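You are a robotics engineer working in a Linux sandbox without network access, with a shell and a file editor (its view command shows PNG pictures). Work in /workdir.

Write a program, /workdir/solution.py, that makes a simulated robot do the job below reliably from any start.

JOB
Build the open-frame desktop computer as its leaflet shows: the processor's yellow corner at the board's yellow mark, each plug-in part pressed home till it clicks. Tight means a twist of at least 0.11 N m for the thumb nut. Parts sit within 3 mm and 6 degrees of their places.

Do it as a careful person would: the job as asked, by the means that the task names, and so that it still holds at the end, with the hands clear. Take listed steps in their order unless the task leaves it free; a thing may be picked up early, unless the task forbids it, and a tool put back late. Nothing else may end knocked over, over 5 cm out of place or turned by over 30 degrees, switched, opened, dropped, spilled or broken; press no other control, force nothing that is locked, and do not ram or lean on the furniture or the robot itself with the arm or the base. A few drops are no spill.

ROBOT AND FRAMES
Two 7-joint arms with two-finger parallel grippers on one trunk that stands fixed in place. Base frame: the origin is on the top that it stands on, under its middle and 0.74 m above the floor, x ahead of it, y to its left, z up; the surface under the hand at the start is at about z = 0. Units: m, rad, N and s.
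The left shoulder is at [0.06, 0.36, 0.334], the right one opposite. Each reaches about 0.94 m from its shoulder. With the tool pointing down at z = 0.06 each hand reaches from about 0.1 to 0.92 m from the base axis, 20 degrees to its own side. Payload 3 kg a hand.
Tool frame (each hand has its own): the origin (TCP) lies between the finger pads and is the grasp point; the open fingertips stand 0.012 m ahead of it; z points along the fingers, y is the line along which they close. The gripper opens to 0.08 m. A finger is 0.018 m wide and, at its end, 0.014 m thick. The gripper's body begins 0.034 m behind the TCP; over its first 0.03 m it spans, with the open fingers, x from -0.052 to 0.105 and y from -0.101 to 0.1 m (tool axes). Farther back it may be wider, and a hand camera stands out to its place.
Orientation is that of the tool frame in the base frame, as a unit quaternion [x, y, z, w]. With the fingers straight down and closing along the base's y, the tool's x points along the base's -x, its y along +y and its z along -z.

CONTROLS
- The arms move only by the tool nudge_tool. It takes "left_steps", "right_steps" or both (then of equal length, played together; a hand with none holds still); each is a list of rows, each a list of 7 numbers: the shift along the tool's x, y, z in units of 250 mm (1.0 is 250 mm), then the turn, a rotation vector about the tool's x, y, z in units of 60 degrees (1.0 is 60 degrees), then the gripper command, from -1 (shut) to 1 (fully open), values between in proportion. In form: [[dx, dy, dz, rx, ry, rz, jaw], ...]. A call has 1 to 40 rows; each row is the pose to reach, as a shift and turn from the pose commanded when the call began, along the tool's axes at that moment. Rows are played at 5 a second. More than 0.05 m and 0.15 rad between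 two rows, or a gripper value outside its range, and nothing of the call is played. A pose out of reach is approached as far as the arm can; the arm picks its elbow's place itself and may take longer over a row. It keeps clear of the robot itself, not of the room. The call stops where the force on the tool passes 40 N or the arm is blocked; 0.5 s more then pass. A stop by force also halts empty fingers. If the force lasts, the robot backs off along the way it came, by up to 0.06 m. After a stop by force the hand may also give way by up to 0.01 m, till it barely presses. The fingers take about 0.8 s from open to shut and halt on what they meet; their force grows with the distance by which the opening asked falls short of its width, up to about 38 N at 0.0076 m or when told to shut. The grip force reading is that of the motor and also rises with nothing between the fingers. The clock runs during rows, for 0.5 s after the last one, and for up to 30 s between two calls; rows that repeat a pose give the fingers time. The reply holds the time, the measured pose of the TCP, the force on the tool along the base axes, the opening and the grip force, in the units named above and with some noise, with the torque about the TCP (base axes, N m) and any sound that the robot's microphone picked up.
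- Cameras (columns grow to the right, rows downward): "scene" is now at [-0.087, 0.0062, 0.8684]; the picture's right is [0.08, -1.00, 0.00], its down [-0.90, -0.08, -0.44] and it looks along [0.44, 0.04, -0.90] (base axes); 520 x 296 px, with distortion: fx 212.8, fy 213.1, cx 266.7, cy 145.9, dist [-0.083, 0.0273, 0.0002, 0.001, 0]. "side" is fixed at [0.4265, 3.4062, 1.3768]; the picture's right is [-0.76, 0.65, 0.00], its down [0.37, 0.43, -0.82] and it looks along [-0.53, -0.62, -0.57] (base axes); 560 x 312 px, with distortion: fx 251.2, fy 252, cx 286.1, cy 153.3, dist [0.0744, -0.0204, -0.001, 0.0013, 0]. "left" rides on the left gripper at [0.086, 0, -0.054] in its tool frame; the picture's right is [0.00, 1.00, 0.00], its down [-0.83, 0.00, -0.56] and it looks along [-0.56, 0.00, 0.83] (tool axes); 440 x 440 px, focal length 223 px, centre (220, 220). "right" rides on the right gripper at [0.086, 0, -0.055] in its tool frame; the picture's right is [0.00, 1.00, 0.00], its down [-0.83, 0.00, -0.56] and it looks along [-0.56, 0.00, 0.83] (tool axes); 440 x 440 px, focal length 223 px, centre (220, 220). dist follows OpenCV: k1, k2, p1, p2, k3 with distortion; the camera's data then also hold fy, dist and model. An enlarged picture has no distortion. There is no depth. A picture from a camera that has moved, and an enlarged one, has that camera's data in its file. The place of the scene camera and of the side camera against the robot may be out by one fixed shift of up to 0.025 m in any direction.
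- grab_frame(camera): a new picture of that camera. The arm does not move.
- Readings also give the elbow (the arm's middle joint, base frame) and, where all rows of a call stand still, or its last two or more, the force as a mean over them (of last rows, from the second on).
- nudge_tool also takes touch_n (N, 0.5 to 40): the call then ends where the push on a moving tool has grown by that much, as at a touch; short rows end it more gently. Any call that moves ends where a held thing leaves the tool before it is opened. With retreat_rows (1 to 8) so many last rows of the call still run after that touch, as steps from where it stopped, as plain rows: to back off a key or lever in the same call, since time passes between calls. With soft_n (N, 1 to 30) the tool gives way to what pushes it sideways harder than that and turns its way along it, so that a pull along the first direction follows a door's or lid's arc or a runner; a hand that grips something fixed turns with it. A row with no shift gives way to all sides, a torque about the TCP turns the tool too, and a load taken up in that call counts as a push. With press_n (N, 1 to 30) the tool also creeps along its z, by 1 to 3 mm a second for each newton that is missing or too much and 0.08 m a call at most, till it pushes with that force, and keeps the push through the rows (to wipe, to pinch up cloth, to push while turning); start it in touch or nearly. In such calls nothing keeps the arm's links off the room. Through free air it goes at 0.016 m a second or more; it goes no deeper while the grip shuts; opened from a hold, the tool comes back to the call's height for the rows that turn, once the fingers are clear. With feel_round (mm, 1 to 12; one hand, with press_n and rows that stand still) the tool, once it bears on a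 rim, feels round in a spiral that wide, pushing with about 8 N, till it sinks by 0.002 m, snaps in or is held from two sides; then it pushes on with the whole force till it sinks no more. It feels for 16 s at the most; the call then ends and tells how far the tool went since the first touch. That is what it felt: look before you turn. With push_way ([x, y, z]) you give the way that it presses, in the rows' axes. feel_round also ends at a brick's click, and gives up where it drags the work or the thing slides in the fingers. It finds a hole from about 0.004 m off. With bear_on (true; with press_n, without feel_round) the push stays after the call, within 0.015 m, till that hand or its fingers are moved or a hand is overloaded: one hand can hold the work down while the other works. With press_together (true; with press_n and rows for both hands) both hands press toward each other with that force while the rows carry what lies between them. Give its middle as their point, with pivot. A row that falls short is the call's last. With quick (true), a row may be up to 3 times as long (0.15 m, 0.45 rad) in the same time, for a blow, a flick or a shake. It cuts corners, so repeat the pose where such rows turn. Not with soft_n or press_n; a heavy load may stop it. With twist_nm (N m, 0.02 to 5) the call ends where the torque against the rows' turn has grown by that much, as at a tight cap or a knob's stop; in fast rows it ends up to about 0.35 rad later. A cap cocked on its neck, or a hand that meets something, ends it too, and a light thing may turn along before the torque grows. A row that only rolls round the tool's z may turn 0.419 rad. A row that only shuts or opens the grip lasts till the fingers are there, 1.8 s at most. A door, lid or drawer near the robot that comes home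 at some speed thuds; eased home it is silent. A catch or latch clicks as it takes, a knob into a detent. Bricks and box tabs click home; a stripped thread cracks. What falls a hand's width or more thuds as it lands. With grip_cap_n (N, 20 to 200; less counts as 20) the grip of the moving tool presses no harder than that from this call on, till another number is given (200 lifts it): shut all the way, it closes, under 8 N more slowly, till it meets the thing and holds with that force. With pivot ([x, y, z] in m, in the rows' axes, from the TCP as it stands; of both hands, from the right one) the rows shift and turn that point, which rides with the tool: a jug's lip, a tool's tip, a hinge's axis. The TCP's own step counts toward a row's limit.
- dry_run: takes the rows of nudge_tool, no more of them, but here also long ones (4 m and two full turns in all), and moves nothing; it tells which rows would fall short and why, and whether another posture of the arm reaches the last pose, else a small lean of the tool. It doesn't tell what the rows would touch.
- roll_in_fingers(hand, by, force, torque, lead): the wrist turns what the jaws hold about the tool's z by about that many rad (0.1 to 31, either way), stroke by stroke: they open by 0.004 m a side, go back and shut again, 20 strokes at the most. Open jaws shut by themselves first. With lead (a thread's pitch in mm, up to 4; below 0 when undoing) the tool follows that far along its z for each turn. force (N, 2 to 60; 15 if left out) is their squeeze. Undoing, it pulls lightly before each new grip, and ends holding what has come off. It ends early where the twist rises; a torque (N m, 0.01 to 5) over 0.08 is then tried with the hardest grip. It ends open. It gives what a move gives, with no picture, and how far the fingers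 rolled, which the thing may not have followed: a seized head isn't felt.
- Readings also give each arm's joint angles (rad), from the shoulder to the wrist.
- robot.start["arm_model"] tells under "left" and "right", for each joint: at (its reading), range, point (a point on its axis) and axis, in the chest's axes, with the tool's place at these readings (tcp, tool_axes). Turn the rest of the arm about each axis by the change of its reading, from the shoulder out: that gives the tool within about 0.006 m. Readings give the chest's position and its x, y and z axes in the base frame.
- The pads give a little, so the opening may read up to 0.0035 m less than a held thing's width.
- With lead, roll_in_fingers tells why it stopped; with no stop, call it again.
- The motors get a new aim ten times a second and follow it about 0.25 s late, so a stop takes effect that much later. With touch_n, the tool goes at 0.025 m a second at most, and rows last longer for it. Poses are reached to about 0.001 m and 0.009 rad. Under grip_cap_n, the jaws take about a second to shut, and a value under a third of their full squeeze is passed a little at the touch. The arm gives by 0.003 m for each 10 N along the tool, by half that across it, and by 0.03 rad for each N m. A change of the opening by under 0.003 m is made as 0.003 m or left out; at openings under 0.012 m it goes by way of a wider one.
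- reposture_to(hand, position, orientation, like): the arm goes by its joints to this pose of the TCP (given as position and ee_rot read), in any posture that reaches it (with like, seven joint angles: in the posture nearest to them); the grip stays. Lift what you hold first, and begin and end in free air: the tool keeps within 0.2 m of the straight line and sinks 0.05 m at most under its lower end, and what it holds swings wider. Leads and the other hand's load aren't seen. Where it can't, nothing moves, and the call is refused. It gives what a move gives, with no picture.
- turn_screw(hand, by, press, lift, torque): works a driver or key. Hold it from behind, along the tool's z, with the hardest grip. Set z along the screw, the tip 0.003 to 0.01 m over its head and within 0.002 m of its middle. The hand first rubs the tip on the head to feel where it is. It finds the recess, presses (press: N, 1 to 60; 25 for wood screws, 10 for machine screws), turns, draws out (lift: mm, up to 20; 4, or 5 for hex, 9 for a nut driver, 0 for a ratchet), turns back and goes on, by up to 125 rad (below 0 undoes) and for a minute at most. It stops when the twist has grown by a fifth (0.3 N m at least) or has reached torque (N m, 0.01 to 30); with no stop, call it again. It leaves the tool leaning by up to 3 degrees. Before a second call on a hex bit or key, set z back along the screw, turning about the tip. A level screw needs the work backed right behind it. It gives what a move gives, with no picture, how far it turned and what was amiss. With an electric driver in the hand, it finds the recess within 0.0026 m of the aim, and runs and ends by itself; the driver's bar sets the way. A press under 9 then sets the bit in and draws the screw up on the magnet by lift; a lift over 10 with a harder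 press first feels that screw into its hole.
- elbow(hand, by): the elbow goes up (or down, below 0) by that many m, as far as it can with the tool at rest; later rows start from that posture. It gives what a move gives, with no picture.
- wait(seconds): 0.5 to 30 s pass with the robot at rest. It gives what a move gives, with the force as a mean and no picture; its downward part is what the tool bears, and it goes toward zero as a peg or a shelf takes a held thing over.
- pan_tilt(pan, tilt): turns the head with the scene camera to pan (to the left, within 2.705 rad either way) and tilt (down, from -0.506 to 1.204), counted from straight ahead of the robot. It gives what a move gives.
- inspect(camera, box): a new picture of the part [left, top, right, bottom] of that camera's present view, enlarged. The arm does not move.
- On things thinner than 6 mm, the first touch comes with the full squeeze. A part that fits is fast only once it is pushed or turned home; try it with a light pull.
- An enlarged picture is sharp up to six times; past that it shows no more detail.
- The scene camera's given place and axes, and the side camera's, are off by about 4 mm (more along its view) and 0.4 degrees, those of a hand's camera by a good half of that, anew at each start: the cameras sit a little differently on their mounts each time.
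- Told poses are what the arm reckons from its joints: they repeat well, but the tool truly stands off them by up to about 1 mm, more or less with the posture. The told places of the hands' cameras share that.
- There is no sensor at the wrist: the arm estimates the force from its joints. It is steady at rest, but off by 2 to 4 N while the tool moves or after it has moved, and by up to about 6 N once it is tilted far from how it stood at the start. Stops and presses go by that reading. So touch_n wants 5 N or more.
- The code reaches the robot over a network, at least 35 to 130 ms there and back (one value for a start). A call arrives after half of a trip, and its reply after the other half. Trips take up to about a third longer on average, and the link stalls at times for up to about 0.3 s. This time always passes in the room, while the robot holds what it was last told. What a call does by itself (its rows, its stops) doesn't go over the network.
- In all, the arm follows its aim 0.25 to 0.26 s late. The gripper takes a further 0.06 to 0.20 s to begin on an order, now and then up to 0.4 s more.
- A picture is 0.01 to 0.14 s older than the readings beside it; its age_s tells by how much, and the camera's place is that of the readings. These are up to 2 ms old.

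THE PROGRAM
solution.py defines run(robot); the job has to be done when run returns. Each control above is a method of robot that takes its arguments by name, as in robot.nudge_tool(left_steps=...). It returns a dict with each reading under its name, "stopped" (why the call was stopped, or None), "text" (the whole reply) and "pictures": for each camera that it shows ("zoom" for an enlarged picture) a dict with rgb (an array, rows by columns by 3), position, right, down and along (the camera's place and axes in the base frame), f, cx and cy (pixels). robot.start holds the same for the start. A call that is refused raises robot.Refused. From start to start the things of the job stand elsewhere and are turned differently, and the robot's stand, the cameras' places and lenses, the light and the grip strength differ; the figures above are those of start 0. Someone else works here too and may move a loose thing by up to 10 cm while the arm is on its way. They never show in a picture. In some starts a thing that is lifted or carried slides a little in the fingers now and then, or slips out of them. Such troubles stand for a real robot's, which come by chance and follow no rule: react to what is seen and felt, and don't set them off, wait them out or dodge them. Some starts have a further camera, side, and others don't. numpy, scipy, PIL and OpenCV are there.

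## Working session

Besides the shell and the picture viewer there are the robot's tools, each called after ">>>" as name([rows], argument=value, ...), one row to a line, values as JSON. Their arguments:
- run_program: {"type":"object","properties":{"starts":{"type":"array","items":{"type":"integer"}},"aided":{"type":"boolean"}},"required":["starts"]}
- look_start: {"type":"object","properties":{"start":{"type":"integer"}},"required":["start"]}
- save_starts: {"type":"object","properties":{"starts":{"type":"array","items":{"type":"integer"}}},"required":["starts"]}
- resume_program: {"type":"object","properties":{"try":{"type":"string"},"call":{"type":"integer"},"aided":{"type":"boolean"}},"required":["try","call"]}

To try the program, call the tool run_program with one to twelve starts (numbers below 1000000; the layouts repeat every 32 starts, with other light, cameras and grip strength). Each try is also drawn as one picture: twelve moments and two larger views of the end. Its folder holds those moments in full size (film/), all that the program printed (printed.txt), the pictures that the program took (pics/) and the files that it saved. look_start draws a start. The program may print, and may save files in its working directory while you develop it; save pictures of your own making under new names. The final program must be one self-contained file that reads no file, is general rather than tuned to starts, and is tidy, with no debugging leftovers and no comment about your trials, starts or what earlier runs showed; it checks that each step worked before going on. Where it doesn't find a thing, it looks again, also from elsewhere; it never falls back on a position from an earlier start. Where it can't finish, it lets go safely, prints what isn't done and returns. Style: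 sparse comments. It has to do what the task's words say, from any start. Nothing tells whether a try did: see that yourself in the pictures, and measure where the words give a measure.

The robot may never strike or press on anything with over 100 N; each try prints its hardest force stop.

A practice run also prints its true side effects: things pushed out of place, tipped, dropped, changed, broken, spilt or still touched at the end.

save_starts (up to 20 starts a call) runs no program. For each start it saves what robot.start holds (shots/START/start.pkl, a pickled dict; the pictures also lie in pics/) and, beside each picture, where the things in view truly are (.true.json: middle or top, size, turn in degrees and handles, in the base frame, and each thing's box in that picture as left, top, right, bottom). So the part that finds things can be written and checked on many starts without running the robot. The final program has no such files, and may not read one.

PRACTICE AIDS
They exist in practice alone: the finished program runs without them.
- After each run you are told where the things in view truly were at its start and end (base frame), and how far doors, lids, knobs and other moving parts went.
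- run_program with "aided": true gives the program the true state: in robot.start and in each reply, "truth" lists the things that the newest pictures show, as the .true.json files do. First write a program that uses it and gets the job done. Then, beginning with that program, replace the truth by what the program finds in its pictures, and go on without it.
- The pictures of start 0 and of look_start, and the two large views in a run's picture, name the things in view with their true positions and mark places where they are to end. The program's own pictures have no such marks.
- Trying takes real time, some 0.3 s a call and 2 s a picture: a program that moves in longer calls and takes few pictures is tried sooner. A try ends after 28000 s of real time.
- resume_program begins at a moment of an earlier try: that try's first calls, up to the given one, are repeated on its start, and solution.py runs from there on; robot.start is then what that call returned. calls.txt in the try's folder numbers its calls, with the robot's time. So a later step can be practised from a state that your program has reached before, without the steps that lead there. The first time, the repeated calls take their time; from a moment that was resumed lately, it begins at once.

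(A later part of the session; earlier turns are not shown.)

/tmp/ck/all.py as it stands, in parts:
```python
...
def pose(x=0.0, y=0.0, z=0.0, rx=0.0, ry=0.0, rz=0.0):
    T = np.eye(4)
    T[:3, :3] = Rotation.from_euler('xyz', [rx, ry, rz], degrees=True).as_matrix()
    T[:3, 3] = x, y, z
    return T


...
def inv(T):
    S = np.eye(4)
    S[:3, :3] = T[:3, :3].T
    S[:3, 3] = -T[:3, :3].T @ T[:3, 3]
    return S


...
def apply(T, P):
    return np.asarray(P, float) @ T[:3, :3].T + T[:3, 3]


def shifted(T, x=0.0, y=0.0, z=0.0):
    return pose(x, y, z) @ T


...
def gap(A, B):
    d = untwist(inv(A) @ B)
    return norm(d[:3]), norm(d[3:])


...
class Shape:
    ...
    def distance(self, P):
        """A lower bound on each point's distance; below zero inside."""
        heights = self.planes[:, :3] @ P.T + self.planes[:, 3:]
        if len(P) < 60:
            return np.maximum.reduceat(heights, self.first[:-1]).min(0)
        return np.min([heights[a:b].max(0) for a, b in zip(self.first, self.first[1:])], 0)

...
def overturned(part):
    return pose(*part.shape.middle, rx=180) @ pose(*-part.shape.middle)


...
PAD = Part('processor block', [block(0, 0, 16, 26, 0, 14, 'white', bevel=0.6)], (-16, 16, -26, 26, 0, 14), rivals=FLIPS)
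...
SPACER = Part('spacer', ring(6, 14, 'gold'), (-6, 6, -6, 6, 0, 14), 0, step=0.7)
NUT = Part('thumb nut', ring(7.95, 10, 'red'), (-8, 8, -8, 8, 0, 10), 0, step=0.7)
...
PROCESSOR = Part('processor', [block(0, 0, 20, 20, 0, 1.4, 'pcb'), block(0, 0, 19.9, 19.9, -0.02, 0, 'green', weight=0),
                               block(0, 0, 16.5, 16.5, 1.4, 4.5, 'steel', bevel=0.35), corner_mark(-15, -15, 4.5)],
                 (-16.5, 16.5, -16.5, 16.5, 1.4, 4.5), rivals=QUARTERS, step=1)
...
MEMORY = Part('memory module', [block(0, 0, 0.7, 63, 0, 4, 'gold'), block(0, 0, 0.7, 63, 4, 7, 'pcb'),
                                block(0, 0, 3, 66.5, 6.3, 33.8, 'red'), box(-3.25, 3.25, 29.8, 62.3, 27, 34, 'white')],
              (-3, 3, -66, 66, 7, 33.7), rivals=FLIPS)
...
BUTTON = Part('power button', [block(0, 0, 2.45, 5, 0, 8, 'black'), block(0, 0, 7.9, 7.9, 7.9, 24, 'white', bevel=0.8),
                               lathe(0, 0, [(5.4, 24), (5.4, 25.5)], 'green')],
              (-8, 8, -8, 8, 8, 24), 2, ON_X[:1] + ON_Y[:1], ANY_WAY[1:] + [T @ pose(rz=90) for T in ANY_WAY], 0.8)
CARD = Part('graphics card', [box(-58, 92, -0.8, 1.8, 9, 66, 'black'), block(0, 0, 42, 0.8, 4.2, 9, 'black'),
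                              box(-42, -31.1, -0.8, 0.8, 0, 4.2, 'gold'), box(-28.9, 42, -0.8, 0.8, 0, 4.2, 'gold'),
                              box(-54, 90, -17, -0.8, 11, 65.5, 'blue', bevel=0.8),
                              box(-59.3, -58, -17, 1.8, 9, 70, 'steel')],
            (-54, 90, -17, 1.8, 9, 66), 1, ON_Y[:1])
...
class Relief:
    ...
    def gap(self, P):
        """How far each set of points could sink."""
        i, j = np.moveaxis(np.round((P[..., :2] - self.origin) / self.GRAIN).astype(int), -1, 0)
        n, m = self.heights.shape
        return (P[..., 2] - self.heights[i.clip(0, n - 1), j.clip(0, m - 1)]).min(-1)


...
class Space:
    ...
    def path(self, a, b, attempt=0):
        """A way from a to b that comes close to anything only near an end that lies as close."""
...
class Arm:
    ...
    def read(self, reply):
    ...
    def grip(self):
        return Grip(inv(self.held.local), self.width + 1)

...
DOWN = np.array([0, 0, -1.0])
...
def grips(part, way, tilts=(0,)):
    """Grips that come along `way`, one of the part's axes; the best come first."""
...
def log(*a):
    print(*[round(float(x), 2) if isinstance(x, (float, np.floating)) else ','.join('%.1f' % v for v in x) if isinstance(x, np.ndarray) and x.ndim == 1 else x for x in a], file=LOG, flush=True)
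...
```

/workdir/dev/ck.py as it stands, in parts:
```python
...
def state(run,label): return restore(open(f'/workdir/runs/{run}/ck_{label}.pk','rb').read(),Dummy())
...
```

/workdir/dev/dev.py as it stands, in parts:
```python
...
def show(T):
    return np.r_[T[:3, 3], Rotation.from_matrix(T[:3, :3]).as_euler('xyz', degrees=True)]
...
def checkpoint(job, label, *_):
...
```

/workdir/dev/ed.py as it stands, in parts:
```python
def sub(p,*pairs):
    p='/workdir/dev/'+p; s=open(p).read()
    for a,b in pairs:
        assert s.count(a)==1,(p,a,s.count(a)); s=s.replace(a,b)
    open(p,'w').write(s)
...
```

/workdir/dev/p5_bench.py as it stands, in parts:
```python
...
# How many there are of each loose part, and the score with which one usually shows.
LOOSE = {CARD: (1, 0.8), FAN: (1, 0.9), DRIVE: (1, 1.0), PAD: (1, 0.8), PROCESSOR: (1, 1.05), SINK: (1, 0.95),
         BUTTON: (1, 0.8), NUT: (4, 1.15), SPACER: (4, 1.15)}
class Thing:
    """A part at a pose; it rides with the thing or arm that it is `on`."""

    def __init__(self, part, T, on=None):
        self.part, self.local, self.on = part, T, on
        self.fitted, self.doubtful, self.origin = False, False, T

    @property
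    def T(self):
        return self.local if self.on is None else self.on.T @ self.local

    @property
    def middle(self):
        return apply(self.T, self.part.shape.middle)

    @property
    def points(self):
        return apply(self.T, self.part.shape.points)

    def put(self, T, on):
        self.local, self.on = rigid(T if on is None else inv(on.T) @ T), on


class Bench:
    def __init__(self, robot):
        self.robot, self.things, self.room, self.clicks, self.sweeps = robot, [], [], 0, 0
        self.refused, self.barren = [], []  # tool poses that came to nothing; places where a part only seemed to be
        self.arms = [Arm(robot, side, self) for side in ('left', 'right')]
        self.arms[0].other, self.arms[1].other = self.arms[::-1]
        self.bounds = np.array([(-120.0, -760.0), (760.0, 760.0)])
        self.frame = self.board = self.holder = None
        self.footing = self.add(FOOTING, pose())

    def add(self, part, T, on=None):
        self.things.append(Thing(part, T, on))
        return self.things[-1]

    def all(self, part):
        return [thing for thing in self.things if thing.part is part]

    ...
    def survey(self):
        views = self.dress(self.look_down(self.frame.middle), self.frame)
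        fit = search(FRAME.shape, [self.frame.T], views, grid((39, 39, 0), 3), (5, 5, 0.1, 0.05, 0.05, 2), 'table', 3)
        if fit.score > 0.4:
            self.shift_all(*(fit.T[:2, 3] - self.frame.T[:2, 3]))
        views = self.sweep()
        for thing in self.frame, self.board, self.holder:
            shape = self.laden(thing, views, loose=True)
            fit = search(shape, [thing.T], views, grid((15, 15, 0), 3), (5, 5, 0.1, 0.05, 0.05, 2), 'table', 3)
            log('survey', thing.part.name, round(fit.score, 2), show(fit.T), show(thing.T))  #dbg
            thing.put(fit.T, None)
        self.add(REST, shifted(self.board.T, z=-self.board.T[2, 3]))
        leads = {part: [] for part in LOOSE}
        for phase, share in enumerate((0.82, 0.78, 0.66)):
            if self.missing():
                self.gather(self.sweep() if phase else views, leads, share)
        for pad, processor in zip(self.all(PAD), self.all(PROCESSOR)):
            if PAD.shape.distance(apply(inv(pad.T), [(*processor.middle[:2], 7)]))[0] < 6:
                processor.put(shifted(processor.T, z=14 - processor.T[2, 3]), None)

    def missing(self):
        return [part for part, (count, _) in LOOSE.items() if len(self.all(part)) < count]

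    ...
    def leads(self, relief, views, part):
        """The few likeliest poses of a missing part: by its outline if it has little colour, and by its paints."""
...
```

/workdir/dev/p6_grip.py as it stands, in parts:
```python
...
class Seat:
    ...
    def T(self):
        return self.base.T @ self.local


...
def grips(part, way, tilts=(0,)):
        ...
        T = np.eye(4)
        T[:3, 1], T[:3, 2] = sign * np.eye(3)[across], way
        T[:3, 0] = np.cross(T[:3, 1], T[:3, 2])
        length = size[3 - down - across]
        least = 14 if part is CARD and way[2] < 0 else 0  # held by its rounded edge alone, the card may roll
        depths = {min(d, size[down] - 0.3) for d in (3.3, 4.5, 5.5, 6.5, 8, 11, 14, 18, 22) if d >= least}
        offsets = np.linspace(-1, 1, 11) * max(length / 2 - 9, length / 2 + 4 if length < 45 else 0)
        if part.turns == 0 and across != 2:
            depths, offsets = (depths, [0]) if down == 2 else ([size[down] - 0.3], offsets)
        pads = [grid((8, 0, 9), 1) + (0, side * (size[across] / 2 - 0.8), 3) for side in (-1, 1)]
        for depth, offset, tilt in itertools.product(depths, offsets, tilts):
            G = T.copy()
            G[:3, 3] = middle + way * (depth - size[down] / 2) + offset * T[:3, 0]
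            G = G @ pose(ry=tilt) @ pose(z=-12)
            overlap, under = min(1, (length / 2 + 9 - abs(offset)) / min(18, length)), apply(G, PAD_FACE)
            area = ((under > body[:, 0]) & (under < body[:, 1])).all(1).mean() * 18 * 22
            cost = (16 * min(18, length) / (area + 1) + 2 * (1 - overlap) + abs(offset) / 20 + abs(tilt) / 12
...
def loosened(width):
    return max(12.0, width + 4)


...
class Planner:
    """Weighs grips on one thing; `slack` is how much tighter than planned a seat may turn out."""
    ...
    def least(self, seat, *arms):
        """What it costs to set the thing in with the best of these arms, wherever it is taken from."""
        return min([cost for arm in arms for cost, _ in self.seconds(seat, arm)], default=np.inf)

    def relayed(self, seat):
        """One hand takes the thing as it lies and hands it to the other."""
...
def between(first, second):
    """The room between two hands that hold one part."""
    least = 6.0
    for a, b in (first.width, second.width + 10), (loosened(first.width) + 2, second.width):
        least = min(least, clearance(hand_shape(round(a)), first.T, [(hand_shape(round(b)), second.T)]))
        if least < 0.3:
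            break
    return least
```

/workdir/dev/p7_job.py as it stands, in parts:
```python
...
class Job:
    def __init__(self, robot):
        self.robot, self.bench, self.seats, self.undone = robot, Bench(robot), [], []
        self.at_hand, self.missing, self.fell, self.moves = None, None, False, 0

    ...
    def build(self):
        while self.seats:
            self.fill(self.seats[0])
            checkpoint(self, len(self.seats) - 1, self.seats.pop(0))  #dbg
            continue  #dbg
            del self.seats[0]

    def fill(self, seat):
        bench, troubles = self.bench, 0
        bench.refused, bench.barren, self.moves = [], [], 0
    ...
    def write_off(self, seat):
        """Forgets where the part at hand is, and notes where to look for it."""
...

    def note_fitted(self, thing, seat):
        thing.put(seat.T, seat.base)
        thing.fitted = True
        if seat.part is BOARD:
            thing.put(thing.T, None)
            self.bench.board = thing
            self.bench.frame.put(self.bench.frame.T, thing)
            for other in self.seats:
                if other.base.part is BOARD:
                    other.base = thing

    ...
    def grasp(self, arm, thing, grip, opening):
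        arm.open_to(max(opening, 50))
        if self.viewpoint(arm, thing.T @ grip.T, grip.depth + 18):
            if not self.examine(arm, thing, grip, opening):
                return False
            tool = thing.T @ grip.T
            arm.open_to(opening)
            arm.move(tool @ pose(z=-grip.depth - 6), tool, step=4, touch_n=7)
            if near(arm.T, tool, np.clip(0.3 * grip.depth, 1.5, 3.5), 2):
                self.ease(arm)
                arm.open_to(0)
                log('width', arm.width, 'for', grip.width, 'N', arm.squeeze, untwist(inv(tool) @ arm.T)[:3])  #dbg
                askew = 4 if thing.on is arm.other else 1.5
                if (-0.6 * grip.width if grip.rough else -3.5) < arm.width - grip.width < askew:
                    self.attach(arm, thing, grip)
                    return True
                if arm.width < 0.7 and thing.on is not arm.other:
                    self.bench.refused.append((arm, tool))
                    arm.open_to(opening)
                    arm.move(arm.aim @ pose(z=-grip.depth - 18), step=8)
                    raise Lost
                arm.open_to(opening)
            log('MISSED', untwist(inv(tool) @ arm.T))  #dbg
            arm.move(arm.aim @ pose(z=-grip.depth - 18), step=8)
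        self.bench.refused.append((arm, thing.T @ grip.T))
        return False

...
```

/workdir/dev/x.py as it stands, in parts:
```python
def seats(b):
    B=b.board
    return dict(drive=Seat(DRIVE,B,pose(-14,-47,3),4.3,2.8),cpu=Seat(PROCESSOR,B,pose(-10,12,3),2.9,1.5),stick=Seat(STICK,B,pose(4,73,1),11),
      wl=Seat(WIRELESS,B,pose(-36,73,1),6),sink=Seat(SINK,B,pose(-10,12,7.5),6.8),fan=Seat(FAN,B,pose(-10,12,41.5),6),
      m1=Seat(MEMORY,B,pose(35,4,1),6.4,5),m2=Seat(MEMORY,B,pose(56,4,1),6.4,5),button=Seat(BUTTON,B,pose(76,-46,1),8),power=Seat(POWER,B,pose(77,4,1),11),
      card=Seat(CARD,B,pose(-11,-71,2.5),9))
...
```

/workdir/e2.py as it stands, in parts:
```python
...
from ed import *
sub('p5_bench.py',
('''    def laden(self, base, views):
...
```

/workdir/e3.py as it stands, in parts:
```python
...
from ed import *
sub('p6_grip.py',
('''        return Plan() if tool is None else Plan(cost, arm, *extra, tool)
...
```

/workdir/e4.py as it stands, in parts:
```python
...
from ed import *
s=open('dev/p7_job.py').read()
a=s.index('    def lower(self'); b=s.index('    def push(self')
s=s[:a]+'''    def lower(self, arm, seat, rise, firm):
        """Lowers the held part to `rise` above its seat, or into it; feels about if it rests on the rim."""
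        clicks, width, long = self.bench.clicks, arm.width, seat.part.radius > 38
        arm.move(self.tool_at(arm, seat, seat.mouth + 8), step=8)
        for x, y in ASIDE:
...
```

```bash
cd /workdir && sed -n 60,330p dev/p4_hand.py
```

```text
            scores = (rise / (np.abs(rise).max(1, keepdims=True) + 2)).mean(0)
        best = shifts[scores.argmax()]
    return best, scores.max()


def hand_looking(eye, target, yaw=0.0):
    along = unit(np.subtract(target, eye))
    right = unit(np.cross(pose(rz=yaw)[:3, 0], along))
    T = pose(*eye)
    T[:3, :3] = np.c_[right, np.cross(along, right), along]
    return T @ inv(MOUNT)


class Arm:
    """`T` is the tool's measured pose, `aim` its commanded one, `camera` the camera's true pose on the tool."""

    def __init__(self, robot, side, bench):
        self.robot, self.side, self.bench = robot, side, bench
        self.chain = Chain(robot.start['arm_model'][side], pose(*(1000 * np.array(robot.start['chest position']))))
        self.home = hand_down(260, self.chain.points[0, 1], 480)
        self.jaw, self.other, self.attitude = 80.0, None, self.home
        self.read(robot.start)
        self.aim = self.T
        self.camera = inv(self.T) @ camera_pose(robot.start['pictures'][side])

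    def read(self, reply):
        def value(name):
            return np.array(reply[f'{self.side}_{name}'], float)
        self.T = pose(*(1000 * value('position')))
        self.T[:3, :3] = Rotation.from_quat(value('ee_rot')).as_matrix()
        self.q, self.width = value('joint angles'), 1000 * float(value('grip_width'))
        self.force, self.moment, self.squeeze = value('contact_force'), value('moment'), float(value('finger_force'))
        self.stopped, self.text = reply['stopped'], reply['text']
        heard = ' '.join(line for line in self.text.split('\n') if line.startswith('heard'))
        self.bench.clicks += heard.count('snap') - heard.count('pop')

    @property
    def balked(self):
        """The last move fell short, and not for a light touch."""
        return any(words in self.text for words in ('out of reach', 'was blocked', 'passed its limit'))

    @property
    def held(self):
        return next((thing for thing in self.bench.things if thing.on is self), None)

    def play(self, rows, **options):
        """Runs through rows of (pose, opening); tells whether it got to the end."""
        steps = [[*(untwist(inv(self.aim) @ T) / np.repeat([250, 60], 3)).tolist(), float(jaw) / 40 - 1]
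                 for T, jaw in rows]
        self.read(self.robot.nudge_tool(**{self.side + '_steps': steps}, **options))
        poses, self.jaw = [self.aim] + [T for T, _ in rows], rows[-1][1]
        arrived = not self.stopped and 'out of reach' not in self.text
        if "row's line" in self.text:
            line = [a @ twist(k * untwist(inv(a) @ b)) for a, b in zip(poses, poses[1:]) for k in np.linspace(0, 1, 30)]
            self.aim = min(line, key=lambda T: norm((T - self.T) * (60, 60, 60, 1)))
        else:
            self.aim = poses[-1] if arrived and 'press_n' not in options else self.T
        self.check_hold()
        return arrived

    def check_hold(self, least=0.7):
        """The fingers let go of whatever else they have shut on, once the part has left them."""
        if self.held and self.jaw == 0 and (self.width < least or 'left the tool' in self.text):
            if self.width > 0.7:
                self.open_to(loosened(self.width))
            raise Lost

    def rows(self, a, b, step=25.0):
        d = untwist(inv(a) @ b)
        n = int(max(norm(d[:3]) / step, norm(d[3:]) / 6)) + 1
        return [(a @ twist(d * (k + 1) / n), self.jaw) for k in range(n)]

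    def move(self, *goals, step=25.0, **options):
        rows = [row for a, b in zip((self.aim, *goals), goals) for row in self.rows(a, b, step)]
        return all(self.play(rows[i:i + 40], **options) for i in range(0, len(rows), 40))

    def open_to(self, opening):
        self.play([(self.aim, min(opening, 80.0))])

    @property
    def grip(self):
        return Grip(inv(self.held.local), self.width + 1)

    @property
    def load(self):
        return self.held.part.balls(self.held.local) if self.held else ()

    def space(self, other=None, hands=True):
        """With the other arm at the joint angles `other`; its hand counts only with `hands`."""
        P, r = self.other.chain.balls(self.other.q if other is None else other, self.other.load)
        count = None if hands else len(self.chain.radii) - len(HAND_BALLS) - 1
        return Space(self.chain, self.bench.room, self.bench.boxes(), np.c_[P[0], r][:count], self.load)

    def posture(self, T, space, in_transit=True, thorough=True):
        """The least awkward joint angles for T, with their cost."""
        best = np.inf, None
        for spare in (0, 60, 300) if thorough else (0,):
            Q = self.chain.postures(T, self.q, spare)
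            if len(Q):
                free = space.clearance(Q, in_transit)
                cramped = np.maximum(0, 30 - free) / 15 + np.maximum(0, 15 - free) / 1.5
                cost = self.chain.strain(Q) + cramped + 0.1 * np.abs(Q - self.q).max(1)
                cost[free < 0] = np.inf
                best = min(best, (cost.min(), Q[cost.argmin()]), key=lambda pair: pair[0])
            if best[0] < 3:
                break
        return best

    def go(self, T, q=None):
        """A planned move through free air."""
        space = self.space()
        q = self.posture(T, space)[1] if q is None else q
        if q is None:
            return False
        for attempt in range(3):
            self.rise(40 * attempt)
            path = space.path(self.q, q, attempt)
            if path and self.follow(path, T):
                return True
            if path and self.stopped == 'leant':
                break
        log('go failed', self.side, show(T), path is None)  #dbg
        return False

    def reposture(self, T, q):
        self.read(self.robot.reposture_to(hand=self.side, position=(T[:3, 3] / 1000).tolist(), like=q.tolist(),
                                          orientation=Rotation.from_matrix(T[:3, :3]).as_quat().tolist()))

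    def swing(self, q, T=None, splits=3):
        """One move by the joints, in shorter steps if the robot won't take it at once; tells whether it got there."""
        goal, start, self.stopped = self.chain.tools(q)[0] if T is None else T, (self.T, self.q), None
        try:
            self.reposture(goal, q)
        except self.robot.Refused:
            if splits and np.abs(q - self.q).max() > 0.15 and self.swing((self.q + q) / 2, None, splits - 1):
                return self.swing(q, T, splits - 1)
            needed = self.held or T is not None
            return needed and not self.stopped and near(goal, self.T, 80, 30) and self.move(goal, touch_n=14)
        if self.stopped and 'leant on' in self.text:
            with contextlib.suppress(self.robot.Refused):
                self.reposture(*start)
            self.stopped = 'leant'
        self.aim = self.T if self.stopped else goal
        self.check_hold()
        return not self.stopped

    def follow(self, path, T):
        stops = [q for a, b in zip(path, path[1:])
                 for q in np.linspace(a, b, int(np.abs(b - a)[:6].max() / 1.2) + 2)[1:]]
        return all(self.swing(q) or not self.stopped for q in stops[:-1]) and self.swing(stops[-1], T)

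    def lifted(self, T, q, space, least=0.0, way=(0, 0, 1)):
        """The first pose on the way up from T that is clear of all things, with its joint angles."""
        best = -np.inf, T, q
        for height in np.arange(least, least + 141, 10):
            above = shifted(T, *(height * np.array(way)))
            (q,), (solved,) = self.chain.solve(above, [q], rounds=12)
            free = space.clearance(q)[0] - height / 40
            if solved and free > best[0]:
                best = free, above, q
            if not solved or free + height / 40 > 20:
                break
        return best

    def glide(self, *goals):
        """Short straight moves through free air that keep the arm's posture."""
        for T in goals:
            path = self.chain.line(self.q, T)
            if not (path and self.follow([self.q, *path], T)):
                log('glide failed', self.side, show(T), path is None)  #dbg
                return False
        return True

    def rise(self, least=0.0):
        outward = unit(min(self.aim[:2, 3] - SHOULDERS, key=norm))
        for way in (0, 0, 1), (*(0.7 * outward), 0.7):
            free, above, _ = self.lifted(self.aim, self.q, self.space(), least, way)
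            if gap(above, self.aim)[0] > 1:
                self.glide(above)
            if free > 0:
                break

    def park(self):
        places = [shifted(self.home, x, 0, z) for x, z in ((0, 0), (90, 20), (170, -60))]
        if gap(self.T, self.home)[0] > 20 and not any(self.go(T) for T in places):
            raise Trouble(f'the {self.side} arm found no way back')

    def look(self, zoom=1.0, at=None):
        middle = np.array([220.0, 220.0])
        if at is not None:
            P = apply(inv(self.T @ MOUNT), at)
            middle = np.clip(middle + 223 * P[:2] / max(P[2], 1), 220 / zoom, 440 - 220 / zoom)
        frame = np.clip(np.r_[middle - 220 / zoom, middle + 220 / zoom], 0, 440)
        self.read(self.robot.wait(seconds=0.5))
        self.check_hold()
        picture = self.robot.inspect(camera=self.side, box=frame.tolist())['pictures']['zoom']
        view = View(picture, self.T @ self.camera)
        for arm in self, self.other:
            view.moving[arm] = (finger_shape if arm is self else hand_shape)(round(arm.width)), arm.T
            if arm.held:
                view.moving[arm.held] = arm.held.part.shape, arm.held.T
        return view

    def calibrate(self):
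        """Finds where the camera truly sits from a picture of the fingers."""
        self.open_to(50)
        found = []
        for lean in 0, -12, 10, -25:
            if self.go(self.home @ pose(ry=lean)):
                shift, score = pad_shift(self.look(2.1, apply(self.T, (4, 0, 2))), self.T, self.width)
                log('calibration', self.side, shift, score)  #dbg
                found += [shift] * int(score > 0.6)
                agreed = [other for other in found if norm(other - shift) < 0.6]
                if len(agreed) > 1:
                    self.camera = shifted(self.camera, *-np.mean(agreed, 0))
                    return
        raise Trouble(f'the {self.side} camera does not show the fingers well enough')

    def frame_on(self, points, margin):
        """A picture that just takes in these points."""
        P = apply(inv(self.T @ MOUNT), points)
        uv = P[:, :2] / np.maximum(P[:, 2:], 20)
        low, high = np.maximum(uv.min(0), -0.98), np.minimum(uv.max(0), 0.98)
        half = (high - low).max() / 2 + margin / np.median(P[:, 2])
        view = self.look(np.clip(0.98 / half, 1, 6), apply(self.T @ MOUNT, 100 * np.r_[(low + high) / 2, 1]))
        view.close = True
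        return view
```

```bash
cd /workdir && grep -n "heard:.*pop" runs/0[345]*/log.txt | cut -c1-170; python3 - <<'E'
import glob,re,numpy as np
# effect of trim
A=[];L=[]
for f in sorted(glob.glob('runs/053_start*/log.txt')):
    name=None;cmd=None
    for line in open(f):
        if line.startswith('plan '): name=' '.join(w for w in line.split()[1:3] if not re.match(r'[\d.]+$',w))
        m=re.match(r'above (\S+) (\S+) (\S+) cmd (\S+)',line)
        if m: a=np.array(m.group(3).split(','),float); cmd=np.array(m.group(4).split(','),float); first=m.group(1)=='0' and m.group(2)=='0'
        m=re.match(r'lowered (\S+) (\S+) (\S+)',line)
        if m and cmd is not None:
            l=np.array(m.group(3).split(','),float); A.append(np.r_[a[:2]-cmd]); L.append(np.r_[l[:2]-cmd,first])
A=np.array(A);L=np.array(L);print(len(A),np.sqrt((A**2).mean(0)),np.sqrt((L[:,:2]**2).mean(0)), np.corrcoef(A[:,0],L[:,0])[0,1],np.corrcoef(A[:,1],L[:,1])[0,1])
print(np.polyfit(A.ravel(),L[:,:2].ravel(),1), np.sqrt(((L[:,:2]+A)**2).mean(0)))
E
```

```text
runs/036_start3/log.txt:674:#1420 nudge_tool {} z 51.8 F 1.3,-1.2,3.5 Mz 0.04 w 19.0 heard: pop
runs/046_start79/log.txt:744:#1648 nudge_tool {} z 57.3 F 0.1,1.6,0.7 Mz 0.26 w 0.0 heard: pop
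runs/053_start142/log.txt:596:#1480 nudge_tool {} z 72.2 F -0.4,6.3,0.8 Mz 0.1 w 5.8 heard: pop
162 [0.4291824 0.3392075] [0.4270918 0.3840171] -0.2343424113852584 -0.3568273733164108
[-0.29871739  0.0409093 ] [0.53234863 0.41118618]
```

```bash
cd /workdir && sed -n 728,756p runs/046_start79/log.txt | cut -c1-190; echo; sed -n 660,680p runs/036_start3/log.txt | cut -c1-190; cat dev/ed.py; cat dev/m7.py
```

```text
    option 0.3 0.55 0.68 0.06 488.4,-63.0,9.0,-16.6,90.0,0.0
    option 0.3 0.53 0.58 0 488.2,-62.6,9.0,-88.0,-6.7,-74.5
    option 0.3 0.46 0.59 0.06 488.4,-63.3,8.7,-90.0,0.0,-71.6
    option 0.3 0.53 0.58 0 488.2,-62.6,8.9,87.7,6.6,105.3
    option 0.3 0.45 0.58 0.06 488.5,-63.6,8.8,90.0,-0.0,109.4
    option 0.3 0.6 0.69 0.04 488.4,-62.9,8.7,39.7,-86.5,156.1
    option 0.3 0.59 0.69 0.04 488.4,-62.9,8.7,39.6,-86.6,156.2
    option 0.3 0.51 0.6 0.04 488.5,-63.2,8.6,86.6,2.5,106.7
    option 0.3 0.51 0.6 0.04 488.2,-62.4,8.8,-87.9,-6.1,-75.2
FOUND power button 0.77 488.0,-62.8,8.3,-162.3,-90.0,0.0 500.2,-58.9,8.3
pinches 13.0,8.9
excess inf 11 rough 9.13
plan memory module 9.13 left grip -12.3,57.7,34.2,-110.4,-7.5,-119.3 depth 12.95 open 16.36 234.1,-10.9,52.8,166.2,-28.2,86.4 None
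locate memory module 0.65 0.61 272.0,42.2,36.7,-4.2,78.4,169.9 moved -0.5,-0.3,3.9,2.8,2.0,1.0
locate memory module 0.68 0.61 271.7,41.2,37.2,1.7,78.4,175.2 moved -0.3,-0.7,0.4,-1.2,0.1,-0.5
room 2.08
#1648 nudge_tool {} z 57.3 F 0.1,1.6,0.7 Mz 0.26 w 0.0 heard: pop
width 0.0 for 7.36 N 27.5 -0.1,-0.1,-1.1
LOST memory module 271.7,41.2,37.2,1.7,78.4,175.2
    option 1.2 0.75 1.23 0 268.8,39.4,35.0,0.6,73.9,173.2
    option 1.2 0.59 1.13 0.06 271.0,39.5,42.9,-172.6,90.0,0.0
    option 0.95 0.36 0.49 0 236.4,43.0,43.2,175.1,73.0,167.9
    option 1.0 0.29 0.52 0.06 232.6,45.2,39.5,10.2,90.0,0.0
    option 1.01 0.48 0.75 0 229.5,45.0,42.4,177.1,-81.0,-4.8
    option 1.13 0.34 0.75 0.06 229.8,43.9,41.9,174.4,-90.0,0.0
    option 1.19 0.69 0.99 0 268.7,39.2,35.2,-1.0,-73.7,-6.5
    option 1.09 0.52 0.84 0.06 271.0,39.2,43.7,-7.7,-90.0,0.0
    option 1.08 0.55 0.82 0 267.1,39.5,31.0,-1.4,-63.3,-6.3
    option 0.82 0.33 0.39 0 266.3,40.2,57.9,177.4,42.9,-8.9

lowered 0 0 0.8,-0.2,2.5 -0.2
push 54.0 -0.2 -0.04
push 54.0 1.9 0.02
push 52.1 1.7 0.06
push 51.9 4.1 0.08
push 51.8 9.9 0.13
push 51.7 12.5 0.13
push 51.7 12.5 0
push 51.7 15.2 0
push 51.4 20.2 0
push 51.3 22.5 0
#1419 nudge_tool {} z 50.7 F -2.6,-6.0,26.6 Mz 0.08 w 19.0 heard: snap
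push 50.7 27.4 0
pushed 1.3,-0.1,-0.8
#1420 nudge_tool {} z 51.8 F 1.3,-1.2,3.5 Mz 0.04 w 19.0 heard: pop
== checkpoint 10 call 1423 t 2639.4 real 2711
plan processor 9.33 left grip 0.0,0.0,13.7,180.0,0.0,-90.0 depth 2.8 open 49.0 436.9,288.6,13.7,180.0,0.0,165.5 None
  rivals [(np.float64(0.77), np.float64(0.33)), (np.float64(0.63), np.float64(0.49)), (np.float64(0.61), np.float64(0.43)), (np.float64(0.62), np.float64(0.43))]
locate processor 0.77 0.33 437.3,288.3,0.3,-0.0,-0.1,-104.9 moved 0.4,-0.3,0.3,-0.1,0.0,-0.4
  rivals [(np.float64(0.71), np.float64(0.36)), (np.float64(0.55), np.float64(0.47)), (np.float64(0.54), np.float64(0.45)), (np.float64(0.54), np.float64(0.44))]
locate processor 0.71 0.36 437.5,288.4,-0.5,-0.1,-0.4,-105.0 moved 0.2,0.1,-0.8,-0.2,0.1,-0.1
def sub(p,*pairs):
    p='/workdir/dev/'+p; s=open(p).read()
    for a,b in pairs:
        assert s.count(a)==1,(p,a,s.count(a)); s=s.replace(a,b)
    open(p,'w').write(s)
def cut(p,a,b,new):
    p='/workdir/dev/'+p; s=open(p).read(); i=s.index(a); j=s.index(b,i) if b else len(s)
    open(p,'w').write(s[:i]+new+s[j:])
import os
RNG = None
class Dropper:
    """forces one drop per seat"""
    when = None; count = 0
def truth_of(robot, tag):
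    out = {}
    for cam in ('left', 'right', 'scene'):
        r = robot.grab_frame(camera=cam)
        for t in r.get('truth', []): out[(t['name'], tuple(t['centre']))] = t
    json.dump(list(out.values()), open('%03d_truth.json' % robot.n, 'w'))
    return list(out.values())
def force_drop(arm):
    Dropper.when = None
    d = np.r_[RNG.normal(size=2) * 6, 0] * (arm.T[2, 3] > 75) * RNG.integers(2)
    log('DROP', arm.held.part.name, show(arm.held.T))
    a = arm.aim
    rows = [(shifted(a, *d * k), min(80, arm.width + 16)) for k in (1, 2, 2, 2)]
    steps = [[*(untwist(inv(a) @ T) / np.repeat([250, 60], 3)).tolist(), float(j) / 40 - 1] for T, j in rows]
    arm.read(arm.robot.nudge_tool(**{arm.side + '_steps': steps})); arm.aim = arm.T; arm.jaw = rows[-1][1]
    raise Lost
_play, _follow, _seek, _lower, _regard = Arm.play, Arm.follow, Bench.seek, Job.lower, Job.regard
def play(self, rows, **o):
    r = _play(self, rows, **o)
    if self.held and Dropper.when == 'lift' and o.get('touch_n') == 25: force_drop(self)
    return r
def follow(self, path, T):
    if self.held and Dropper.when == 'transit' and Dropper.count:
        q = path[0] + RNG.uniform(0.1, 1) * (path[1] - path[0]) if len(path) > 2 or RNG.random() < 2 else path[1]
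        _follow(self, [path[0], q], self.chain.tools(q)[0]); force_drop(self)
    return _follow(self, path, T)
def regard(self, arm):
    Dropper.count += 1
    if Dropper.when == 'risen': force_drop(arm)
    return _regard(self, arm)
def lower(self, arm, seat, *a):
    if Dropper.when == 'seat': force_drop(arm)
    return _lower(self, arm, seat, *a)
def seek(self, part, *a):
    t0 = time.time()
    try: thing = _seek(self, part, *a)
    except Trouble: thing = None
    tr = truth_of(self.robot, 'seek')
    ref = thing.middle if thing else (a[0] if a else np.zeros(3))
    same = sorted([t for t in tr if part.name in t['name']], key=lambda t: norm(1000 * np.array(t['centre']) - ref))
    log('SEEK', part.name, 'real %.0f' % (time.time() - t0), thing and thing.middle, thing and tilt_of(thing.T), 'TRUE', *([same[0]['name'], 1000 * np.array(same[0]['centre']), same[0].get('tilt'), same[0].get('yaw')] if same else [[t['name'] for t in tr]]))
    if thing is None: raise Trouble('not found ' + part.name)
    return thing
def screw_down(self, arm, seat):
    self.ease(arm); arm.open_to(NUT_OPENING); seat.local = seat.local @ pose(z=4.3); arm.held.put(seat.T, seat.base)
    arm.move(shifted(arm.aim, z=35), step=8); arm.rise(); return True
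Arm.play, Arm.follow, Bench.seek, Job.lower, Job.regard, Job.screw_down = play, follow, seek, lower, regard, screw_down
def run(robot):
    global RNG
    robot = Spy(robot)
    RNG = np.random.default_rng(int(1e4 * abs(robot.start['right_position'][0])) + SEED)
    try:
        if STATE: job = restore(STATE, robot); [a.read(robot.start) for a in job.bench.arms]
        else: job = Job(robot); job.bench.overview(); job.bench.survey(); job.list_seats(); checkpoint(job, 'survey')
        while job.seats:
            seat = job.seats[0]
            chance = {SPACER: 0.5, NUT: 0.5, BOARD: 0.3}.get(seat.part, 0.8)
            Dropper.when, Dropper.count = RNG.choice(['lift', 'risen', 'transit', 'seat'], p=[.2, .25, .45, .1]) if RNG.random() < chance else None, 0
            try: job.fill(seat)
            except (Trouble, robot.Refused) as e:
                log('STOPPED', seat.part.name, e, traceback.format_exc()); print('Stopped:', e, len(job.seats))
                Dropper.when = None; job.withdraw()
                if seat.part in (SPACER, BOARD): break
            job.seats.pop(0); checkpoint(job, len(job.seats))
        job.withdraw(); log('END', robot.n, robot.t)
    except Exception: log('EXC', traceback.format_exc()); print('EXC')
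SEED = 0
```

```bash
cd /workdir && cp -r dev bak/dev_c19a && grep -n "def hand_down" -A6 dev/p*.py | head -12 && python3 - <<'E'
import sys; sys.path.insert(0,'dev')
from ed import *
sub('p6_grip.py',
("depths, offsets = (depths, [0]) if down == 2 else ([size[down] - 0.3], offsets)",
 "depths, offsets = (depths, [0]) if down == 2 else (size[down] - np.array([0.3, 1.6, 3]), offsets)"),
("""    for a, b in (first.width, second.width + 10), (loosened(first.width) + 2, second.width):
""","""    for a, b in (first.width - 2, second.width), (first.width, second.width + 10), (first.width + 6, second.width):
"""))
sub('p5_bench.py',
("PAD: (1, 0.8), PROCESSOR","PAD: (1, 1.1), PROCESSOR"),
("""        for pad, processor in zip(self.all(PAD), self.all(PROCESSOR)):
""","""        for _, T in sorted((lead for lead in leads[PAD] if lead[0] > 0.45), key=lambda lead: -lead[0]):
            if PAD in self.missing() and any(gap(T, cover.T)[0] < 35 for cover in self.all(PROCESSOR)):
                self.add(PAD, T)
                log('found covered block', _, show(T))  #dbg
        for pad, processor in zip(self.all(PAD), self.all(PROCESSOR)):
"""),
("        self.fitted, self.doubtful, self.origin = False, False, T","        self.fitted, self.doubtful, self.origin = None, False, T"),
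('''"""A part at a pose; it rides with the thing or arm that it is `on`."""''','''"""A part at a pose; it rides with the thing or arm that it is `on`. Once it is home, `fitted` is its seat."""'''),
("        self.frame = self.board = self.holder = None\n","        self.frame = self.board = self.holder = self.popped = None\n"))
sub('p4_hand.py',
("""        self.bench.clicks += heard.count('snap') - heard.count('pop')
""","""        self.bench.clicks += heard.count('snap') - heard.count('pop')
        if 'pop' in heard:
            self.bench.popped = self.T[:3, 3]
"""))
sub('p7_job.py',
("""            checkpoint(self, len(self.seats) - 1, self.seats.pop(0))  #dbg
            continue  #dbg
            del self.seats[0]
""","""            checkpoint(self, len(self.seats) - 1, self.seats.pop(0))  #dbg
            self.mind_catches()  #dbg
            continue  #dbg
            del self.seats[0]
            self.mind_catches()
"""),
("        thing.fitted = True\n","        thing.fitted = seat\n"),
("self.robot, self.bench, self.seats, self.undone = robot, Bench(robot), [], []","self.robot, self.bench, self.seats, self.undone, self.mended = robot, Bench(robot), [], [], []"),
("""    def note_fitted(self, thing, seat):
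""","""    def mind_catches(self):
        \"\"\"If a catch was heard to let go, the fitted part that was nearest the hand is fitted once more.\"\"\"
        bench = self.bench
        caught = [thing for thing in bench.things if thing.fitted and thing.fitted.clicks]
        if bench.clicks < len(caught) and bench.popped is not None:
            thing = min(caught, key=lambda other: other.part.shape.distance(apply(inv(other.T), [bench.popped]))[0])
            seat, thing.fitted, self.at_hand = thing.fitted, None, thing
            log('POPPED', thing.part.name)  #dbg
            if seat in self.mended:
                self.undone.append(f'pressing the {thing.part.name} home')
            else:
                self.mended.append(seat)
                self.seats.insert(0, seat)
                self.write_off(seat)

    def note_fitted(self, thing, seat):
"""),
("askew = 4 if thing.on is arm.other else 1.5","askew = 4 if thing.on is arm.other and thing.part.turns else 1.5"))
E
sed -n '/^def between/,$p' dev/p6_grip.py; cat dev/ck.py; grep -n "def checkpoint" -A22 dev/dev.py
```

```text
dev/p3_arm.py:11:def hand_down(x, y, z, yaw=0.0, lean=0.0):
dev/p3_arm.py-12-    """Fingers down, the camera toward the robot at yaw 0; a lean of 34 has the camera look straight down."""
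dev/p3_arm.py-13-    return pose(x, y, z, rz=yaw) @ pose(ry=180 + lean)
dev/p3_arm.py-14-
dev/p3_arm.py-15-
dev/p3_arm.py-16-def beads(a, b, radius):
dev/p3_arm.py-17-    n = int(norm(np.subtract(b, a)) / radius) + 2
def between(first, second):
    """The room between two hands that hold one part."""
    least = 6.0
    for a, b in (first.width - 2, second.width), (first.width, second.width + 10), (first.width + 6, second.width):
        least = min(least, clearance(hand_shape(round(a)), first.T, [(hand_shape(round(b)), second.T)]))
        if least < 0.3:
            break
    return least


import glob,os,sys
os.makedirs('/tmp/ck',exist_ok=True)
_src=''.join(open(p).read() for p in sorted(glob.glob('/workdir/dev/p[0-9]_*.py')))+'\n'+open('/workdir/dev/dev.py').read().replace("open('log.txt', 'w')","sys.stdout")
open('/tmp/ck/all.py','w').write(_src); exec(compile(_src,'/tmp/ck/all.py','exec'))
class Dummy: n=0
def state(run,label): return restore(open(f'/workdir/runs/{run}/ck_{label}.pk','rb').read(),Dummy())
exec(open('/workdir/dev/plot.py').read())
33:def checkpoint(job, label, *_):
34-    import io, sys, types
35-    def plain(o, memo):
36-        if isinstance(o, Spy): return ('@', 'robot')
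37-        if isinstance(o, Part): return ('@', [k for k, v in PARTS.items() if v is o][0])
38-        if type(o).__name__ in ('Thing', 'Arm', 'Bench', 'Job', 'Chain', 'Seat', 'Grip'):
39-            if id(o) not in memo:
40-                memo[id(o)] = None; memo[id(o)] = (type(o).__name__, {k: plain(v, memo) for k, v in o.__dict__.items()})
41-            return ('#', id(o))
42-        if isinstance(o, list): return [plain(x, memo) for x in o]
43-        if isinstance(o, tuple): return ('()', [plain(x, memo) for x in o])
44-        if isinstance(o, dict): return ('{}', [(plain(k, memo), plain(v, memo)) for k, v in o.items()])
45-        if isinstance(o, View): return None
46-        return o
47-    memo = {}; root = plain(job, memo)
48-    pickle.dump((job.robot.n, root, memo), open('ck_%s.pk' % label, 'wb'))
49-    log('== checkpoint', label, 'call', job.robot.n, 't', job.robot.t, 'real %.0f' % (time.time() - job.robot.t0))
50-def restore(data, robot):
51-    n, root, memo = pickle.loads(data); made = {k: object.__new__(globals()[c]) for k, (c, _) in memo.items()}
52-    def back(o):
53-        if isinstance(o, list): return [back(x) for x in o]
54-        if isinstance(o, tuple):
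55-            t, v = o
```

```bash
cd /workdir && python3 - <<'E'
import sys; sys.path.insert(0,'dev')
from ed import *
sub('p6_grip.py',
("""    least = 6.0
    for a, b in (first.width - 2, second.width), (first.width, second.width + 10), (first.width + 6, second.width):
""","""    least, giver, taker = 6.0, first.width, second.width
    for a, b in (giver - 2, taker), (giver, taker + 10), (loosened(giver) + 2, taker):
"""))
E
cat > t60.py <<'E'
exec(open('dev/ck.py').read())
import time
job=state('053_start131',13); b=job.bench; seat=job.seats[0]
def tryit(part,T,seat,label):
    th=b.add(part,T); t=time.time(); p=Planner(b,th); r=p.relayed(seat)
    print(label,'cost %.1f'%r.cost,'least %.1f'%p.least(seat,*b.arms), r.arm and (r.arm.side,show(r.grip.T),round(r.grip.depth,1),show(r.second.T),r.second.depth,round(between(r.grip,r.second),1)),'%.0fs'%(time.time()-t)); b.things.remove(th)
for z in 5.8,6.6,7.1,8:
    for yaw in 20,100:
        tryit(NUT,pose(461,200,z,rz=yaw)@pose(rx=90)@pose(rz=33,z=-5),seat,f'nut side {z} {yaw}')
tryit(NUT,pose(461,200,0)@overturned(NUT),seat,'nut upside')
job=state('053_start135',17); b=job.bench; seat=job.seats[0]
for z in 4.5,5.3,6:
    tryit(SPACER,pose(461,200,z,rz=40)@pose(rx=90)@pose(rz=33,z=-7),seat,f'spacer side {z}')
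job=state('053_start135',4); b=job.bench
tryit(MEMORY,pose(461,200,3.3,rz=40)@pose(ry=90)@pose(z=-17),job.seats[0],'memory flat')
for part,seat in (BUTTON,job.seats[1]),(CARD,job.seats[3]):
    T=part.rests[0]; T=pose(461,200,0,rz=30)@T; T=shifted(T,z=-apply(T,part.shape.points)[:,2].min())
    tryit(part,T,seat,part.name)
E
python3 t60.py; grep -h "^plan \(power button\|graphics\)" runs/053_start13[35]/log.txt | cut -c1-200
```

```text
nut side 5.8 20 cost inf least 3.2 None 30s
nut side 5.8 100 cost inf least 3.2 None 49s
nut side 6.6 20 cost inf least 3.2 None 33s
nut side 6.6 100 cost inf least 3.2 None 50s
nut side 7.1 20 cost inf least 3.2 None 34s
nut side 7.1 100 cost inf least 3.2 None 49s
nut side 8 20 cost inf least 3.2 None 38s
nut side 8 100 cost inf least 3.2 None 58s
nut upside cost 10.3 least 3.2 ('left', array([ 0. ,  0. , -7.5,  0. ,  0. ,  0. ]), 4.5, array([  0. ,   0. ,  17.5, 180. ,   0. , 180. ]), 4.5, np.float64(1.0)) 8s
spacer side 4.5 cost inf least 2.0 None 51s
spacer side 5.3 cost inf least 2.0 None 55s
spacer side 6 cost inf least 2.0 None 59s
memory flat cost 17.1 least 9.2 ('left', array([ -9.3, -34.2,  17. ,  90. ,   0. ,  90. ]), np.float64(5.7), array([  0. ,  11.4,  42.4, 180. ,   0. , -90. ]), 3.3, np.float64(3.6)) 2s
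power button cost 8.8 least 1.9 ('left', array([-6. ,  0. ,  6.4, -0. , 90. ,  0. ]), 14, array([  0. ,   0. ,  29.5, 180. ,   0. ,  90. ]), 6.5, np.float64(1.8)) 5s
graphics card cost 10.1 least 1.2 ('right', array([ 58.91,  -0.61,  37.5 , -90.  ,   0.  , 165.  ]), 14, array([ 18. ,  -7.6,  56. , 180. ,   0. , 180. ]), 22, 6.0) 2s
plan power button 8.97 left grip 6.0,0.0,6.4,0.0,-90.0,0.0 depth 14 open 32.0 179.6,2.0,13.9,180.0,-0.0,68.0 0.0,0.0,29.5,180.0,0.0,180.0
plan graphics card 6.89 left grip 55.8,-0.2,37.5,90.0,0.0,0.0 depth 14 open 73.0 85.1,-132.9,16.8,180.0,0.0,82.4 5.4,-7.6,56.0,180.0,0.0,0.0
plan power button 11.48 left grip 0.0,-6.0,8.8,-90.0,90.0,0.0 depth 14 open 32.0 266.9,-368.6,22.0,-180.0,0.0,-59.1 2.4,0.0,31.5,180.0,0.0,180.0
plan power button 10.13 left grip -15.5,0.0,16.0,-0.0,90.0,0.0 depth 4.5 open 32.0 261.5,-361.4,32.8,179.9,0.0,-59.4 7.2,0.0,25.0,180.0,0.0,180.0
plan power button 4.25 right grip 4.8,0.0,25.0,180.0,0.0,180.0 depth 11 open 32.0 468.6,39.3,25.1,180.0,0.0,179.0 None
plan power button 4.99 right grip 4.8,0.0,25.0,180.0,0.0,180.0 depth 11 open 32.0 462.0,44.3,26.7,-179.2,-0.0,-89.8 None
plan power button 4.21 right grip 4.8,0.0,25.0,180.0,0.0,180.0 depth 11 open 32.0 467.9,38.5,29.9,179.6,0.8,179.9 None
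plan power button 5.22 right grip 4.8,0.0,25.0,180.0,0.0,180.0 depth 11 open 32.0 462.3,44.7,25.8,-179.3,0.2,-90.2 None
plan power button 1.21 left grip -0.4,-0.0,23.3,-180.0,-0.6,0.0 depth 20.22 open 24.81 463.3,39.6,23.7,180.0,0.0,179.7 None
plan power button 1.16 left grip -0.0,0.1,21.4,-180.0,-1.2,-90.1 depth 22.18 open 24.83 462.7,40.0,23.0,180.0,0.0,179.5 None
plan power button 4.97 right grip 4.8,0.0,25.0,180.0,0.0,180.0 depth 11 open 32.0 460.8,44.0,25.3,-180.0,0.0,-89.2 None
plan power button 4.25 right grip 4.8,0.0,25.0,180.0,0.0,180.0 depth 11 open 32.0 465.3,38.8,29.1,179.8,-0.0,-178.9 None
plan power button 4.67 right grip 4.8,0.0,25.0,180.0,0.0,180.0 depth 11 open 32.0 459.3,44.4,26.5,-179.5,0.1,-88.9 None
plan power button 4.25 right grip 4.8,0.0,25.0,180.0,0.0,180.0 depth 11 open 32.0 465.5,38.8,29.9,179.7,0.5,-179.0 None
plan power button 4.68 right grip 4.8,0.0,25.0,180.0,0.0,180.0 depth 11 open 32.0 459.6,44.5,25.6,-179.2,0.1,-88.7 None
plan power button 4.27 right grip 4.8,0.0,25.0,180.0,0.0,180.0 depth 11 open 32.0 465.1,40.0,24.9,-179.4,0.6,-178.7 None
plan power button 1.22 right grip -0.1,1.4,23.5,179.4,-0.7,89.8 depth 20.11 open 24.96 458.1,39.7,24.4,-180.0,0.0,-179.2 None
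plan power button 4.79 right grip 7.2,0.0,25.0,180.0,0.0,180.0 depth 11 open 32.0 468.4,39.5,25.7,180.0,0.0,-179.5 None
plan power button 5.2 right grip 7.2,0.0,25.0,180.0,0.0,180.0 depth 11 open 32.0 459.1,46.8,27.4,-179.2,-0.0,-88.7 None
plan power button 4.76 right grip 7.2,0.0,25.0,180.0,0.0,180.0 depth 11 open 32.0 467.7,39.0,29.9,179.7,0.8,-179.0 None
plan power button 2.69 right grip 0.0,0.0,25.0,180.0,0.0,180.0 depth 11 open 32.0 461.4,39.1,25.6,-180.0,-0.0,-179.7 None
plan power button 3.23 right grip 0.0,0.0,25.0,180.0,0.0,180.0 depth 11 open 32.0 459.7,39.2,26.7,-179.4,-0.1,-88.4 None
plan power button 2.78 right grip 0.0,0.0,25.0,180.0,0.0,180.0 depth 11 open 32.0 460.7,39.4,25.1,-179.1,0.4,-178.5 None
plan graphics card 6.27 right grip 55.8,-0.2,37.5,90.0,0.0,0.0 depth 14 open 73.0 355.5,-585.2,16.8,-180.0,0.0,-161.8 5.4,-7.6,56.0,180.0,0.0,180.0
```

```bash
cd /workdir && cat > t60.py <<'E'
exec(open('dev/ck.py').read())
for part in NUT,SPACER:
    F=grips(part,(1.0,0.0,0.0),(0,)); S=grips(part,tuple(DOWN))
    print(part.name,[(s.depth,round(s.cost,1)) for s in S])
    for g in F[:60]:
        if g.T[2,3]<1 and g.T[1,1]>0.9: print(show(g.T),round(g.depth,1),round(g.cost,1),[round(between(g,s),1) for s in S])
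E
python3 t60.py
```

```text
thumb nut [(np.float64(9.7), np.float64(1.8)), (8, np.float64(2.1)), (6.5, np.float64(2.6)), (5.5, np.float64(3.0)), (4.5, np.float64(3.7)), (3.3, np.float64(5.0))]
[-4.3  0.  -0.4 -0.  90.   0. ] 15.7 1.8 [np.float64(-9.0), np.float64(-7.3), np.float64(-5.8), np.float64(-4.8), np.float64(-3.8), np.float64(-2.6)]
[-5.6  0.  -0.4 -0.  90.   0. ] 14.4 1.9 [np.float64(-8.8), np.float64(-7.2), np.float64(-5.7), np.float64(-4.8), np.float64(-3.8), np.float64(-2.6)]
[-7.   0.  -0.4 -0.  90.   0. ] 13.0 2.1 [np.float64(-8.4), np.float64(-7.2), np.float64(-5.7), np.float64(-4.7), np.float64(-3.7), np.float64(-2.5)]
spacer [(np.float64(13.7), np.float64(1.3)), (11, np.float64(1.6)), (8, np.float64(2.1)), (6.5, np.float64(2.6)), (5.5, np.float64(3.0)), (4.5, np.float64(3.6)), (3.3, np.float64(4.9))]
```

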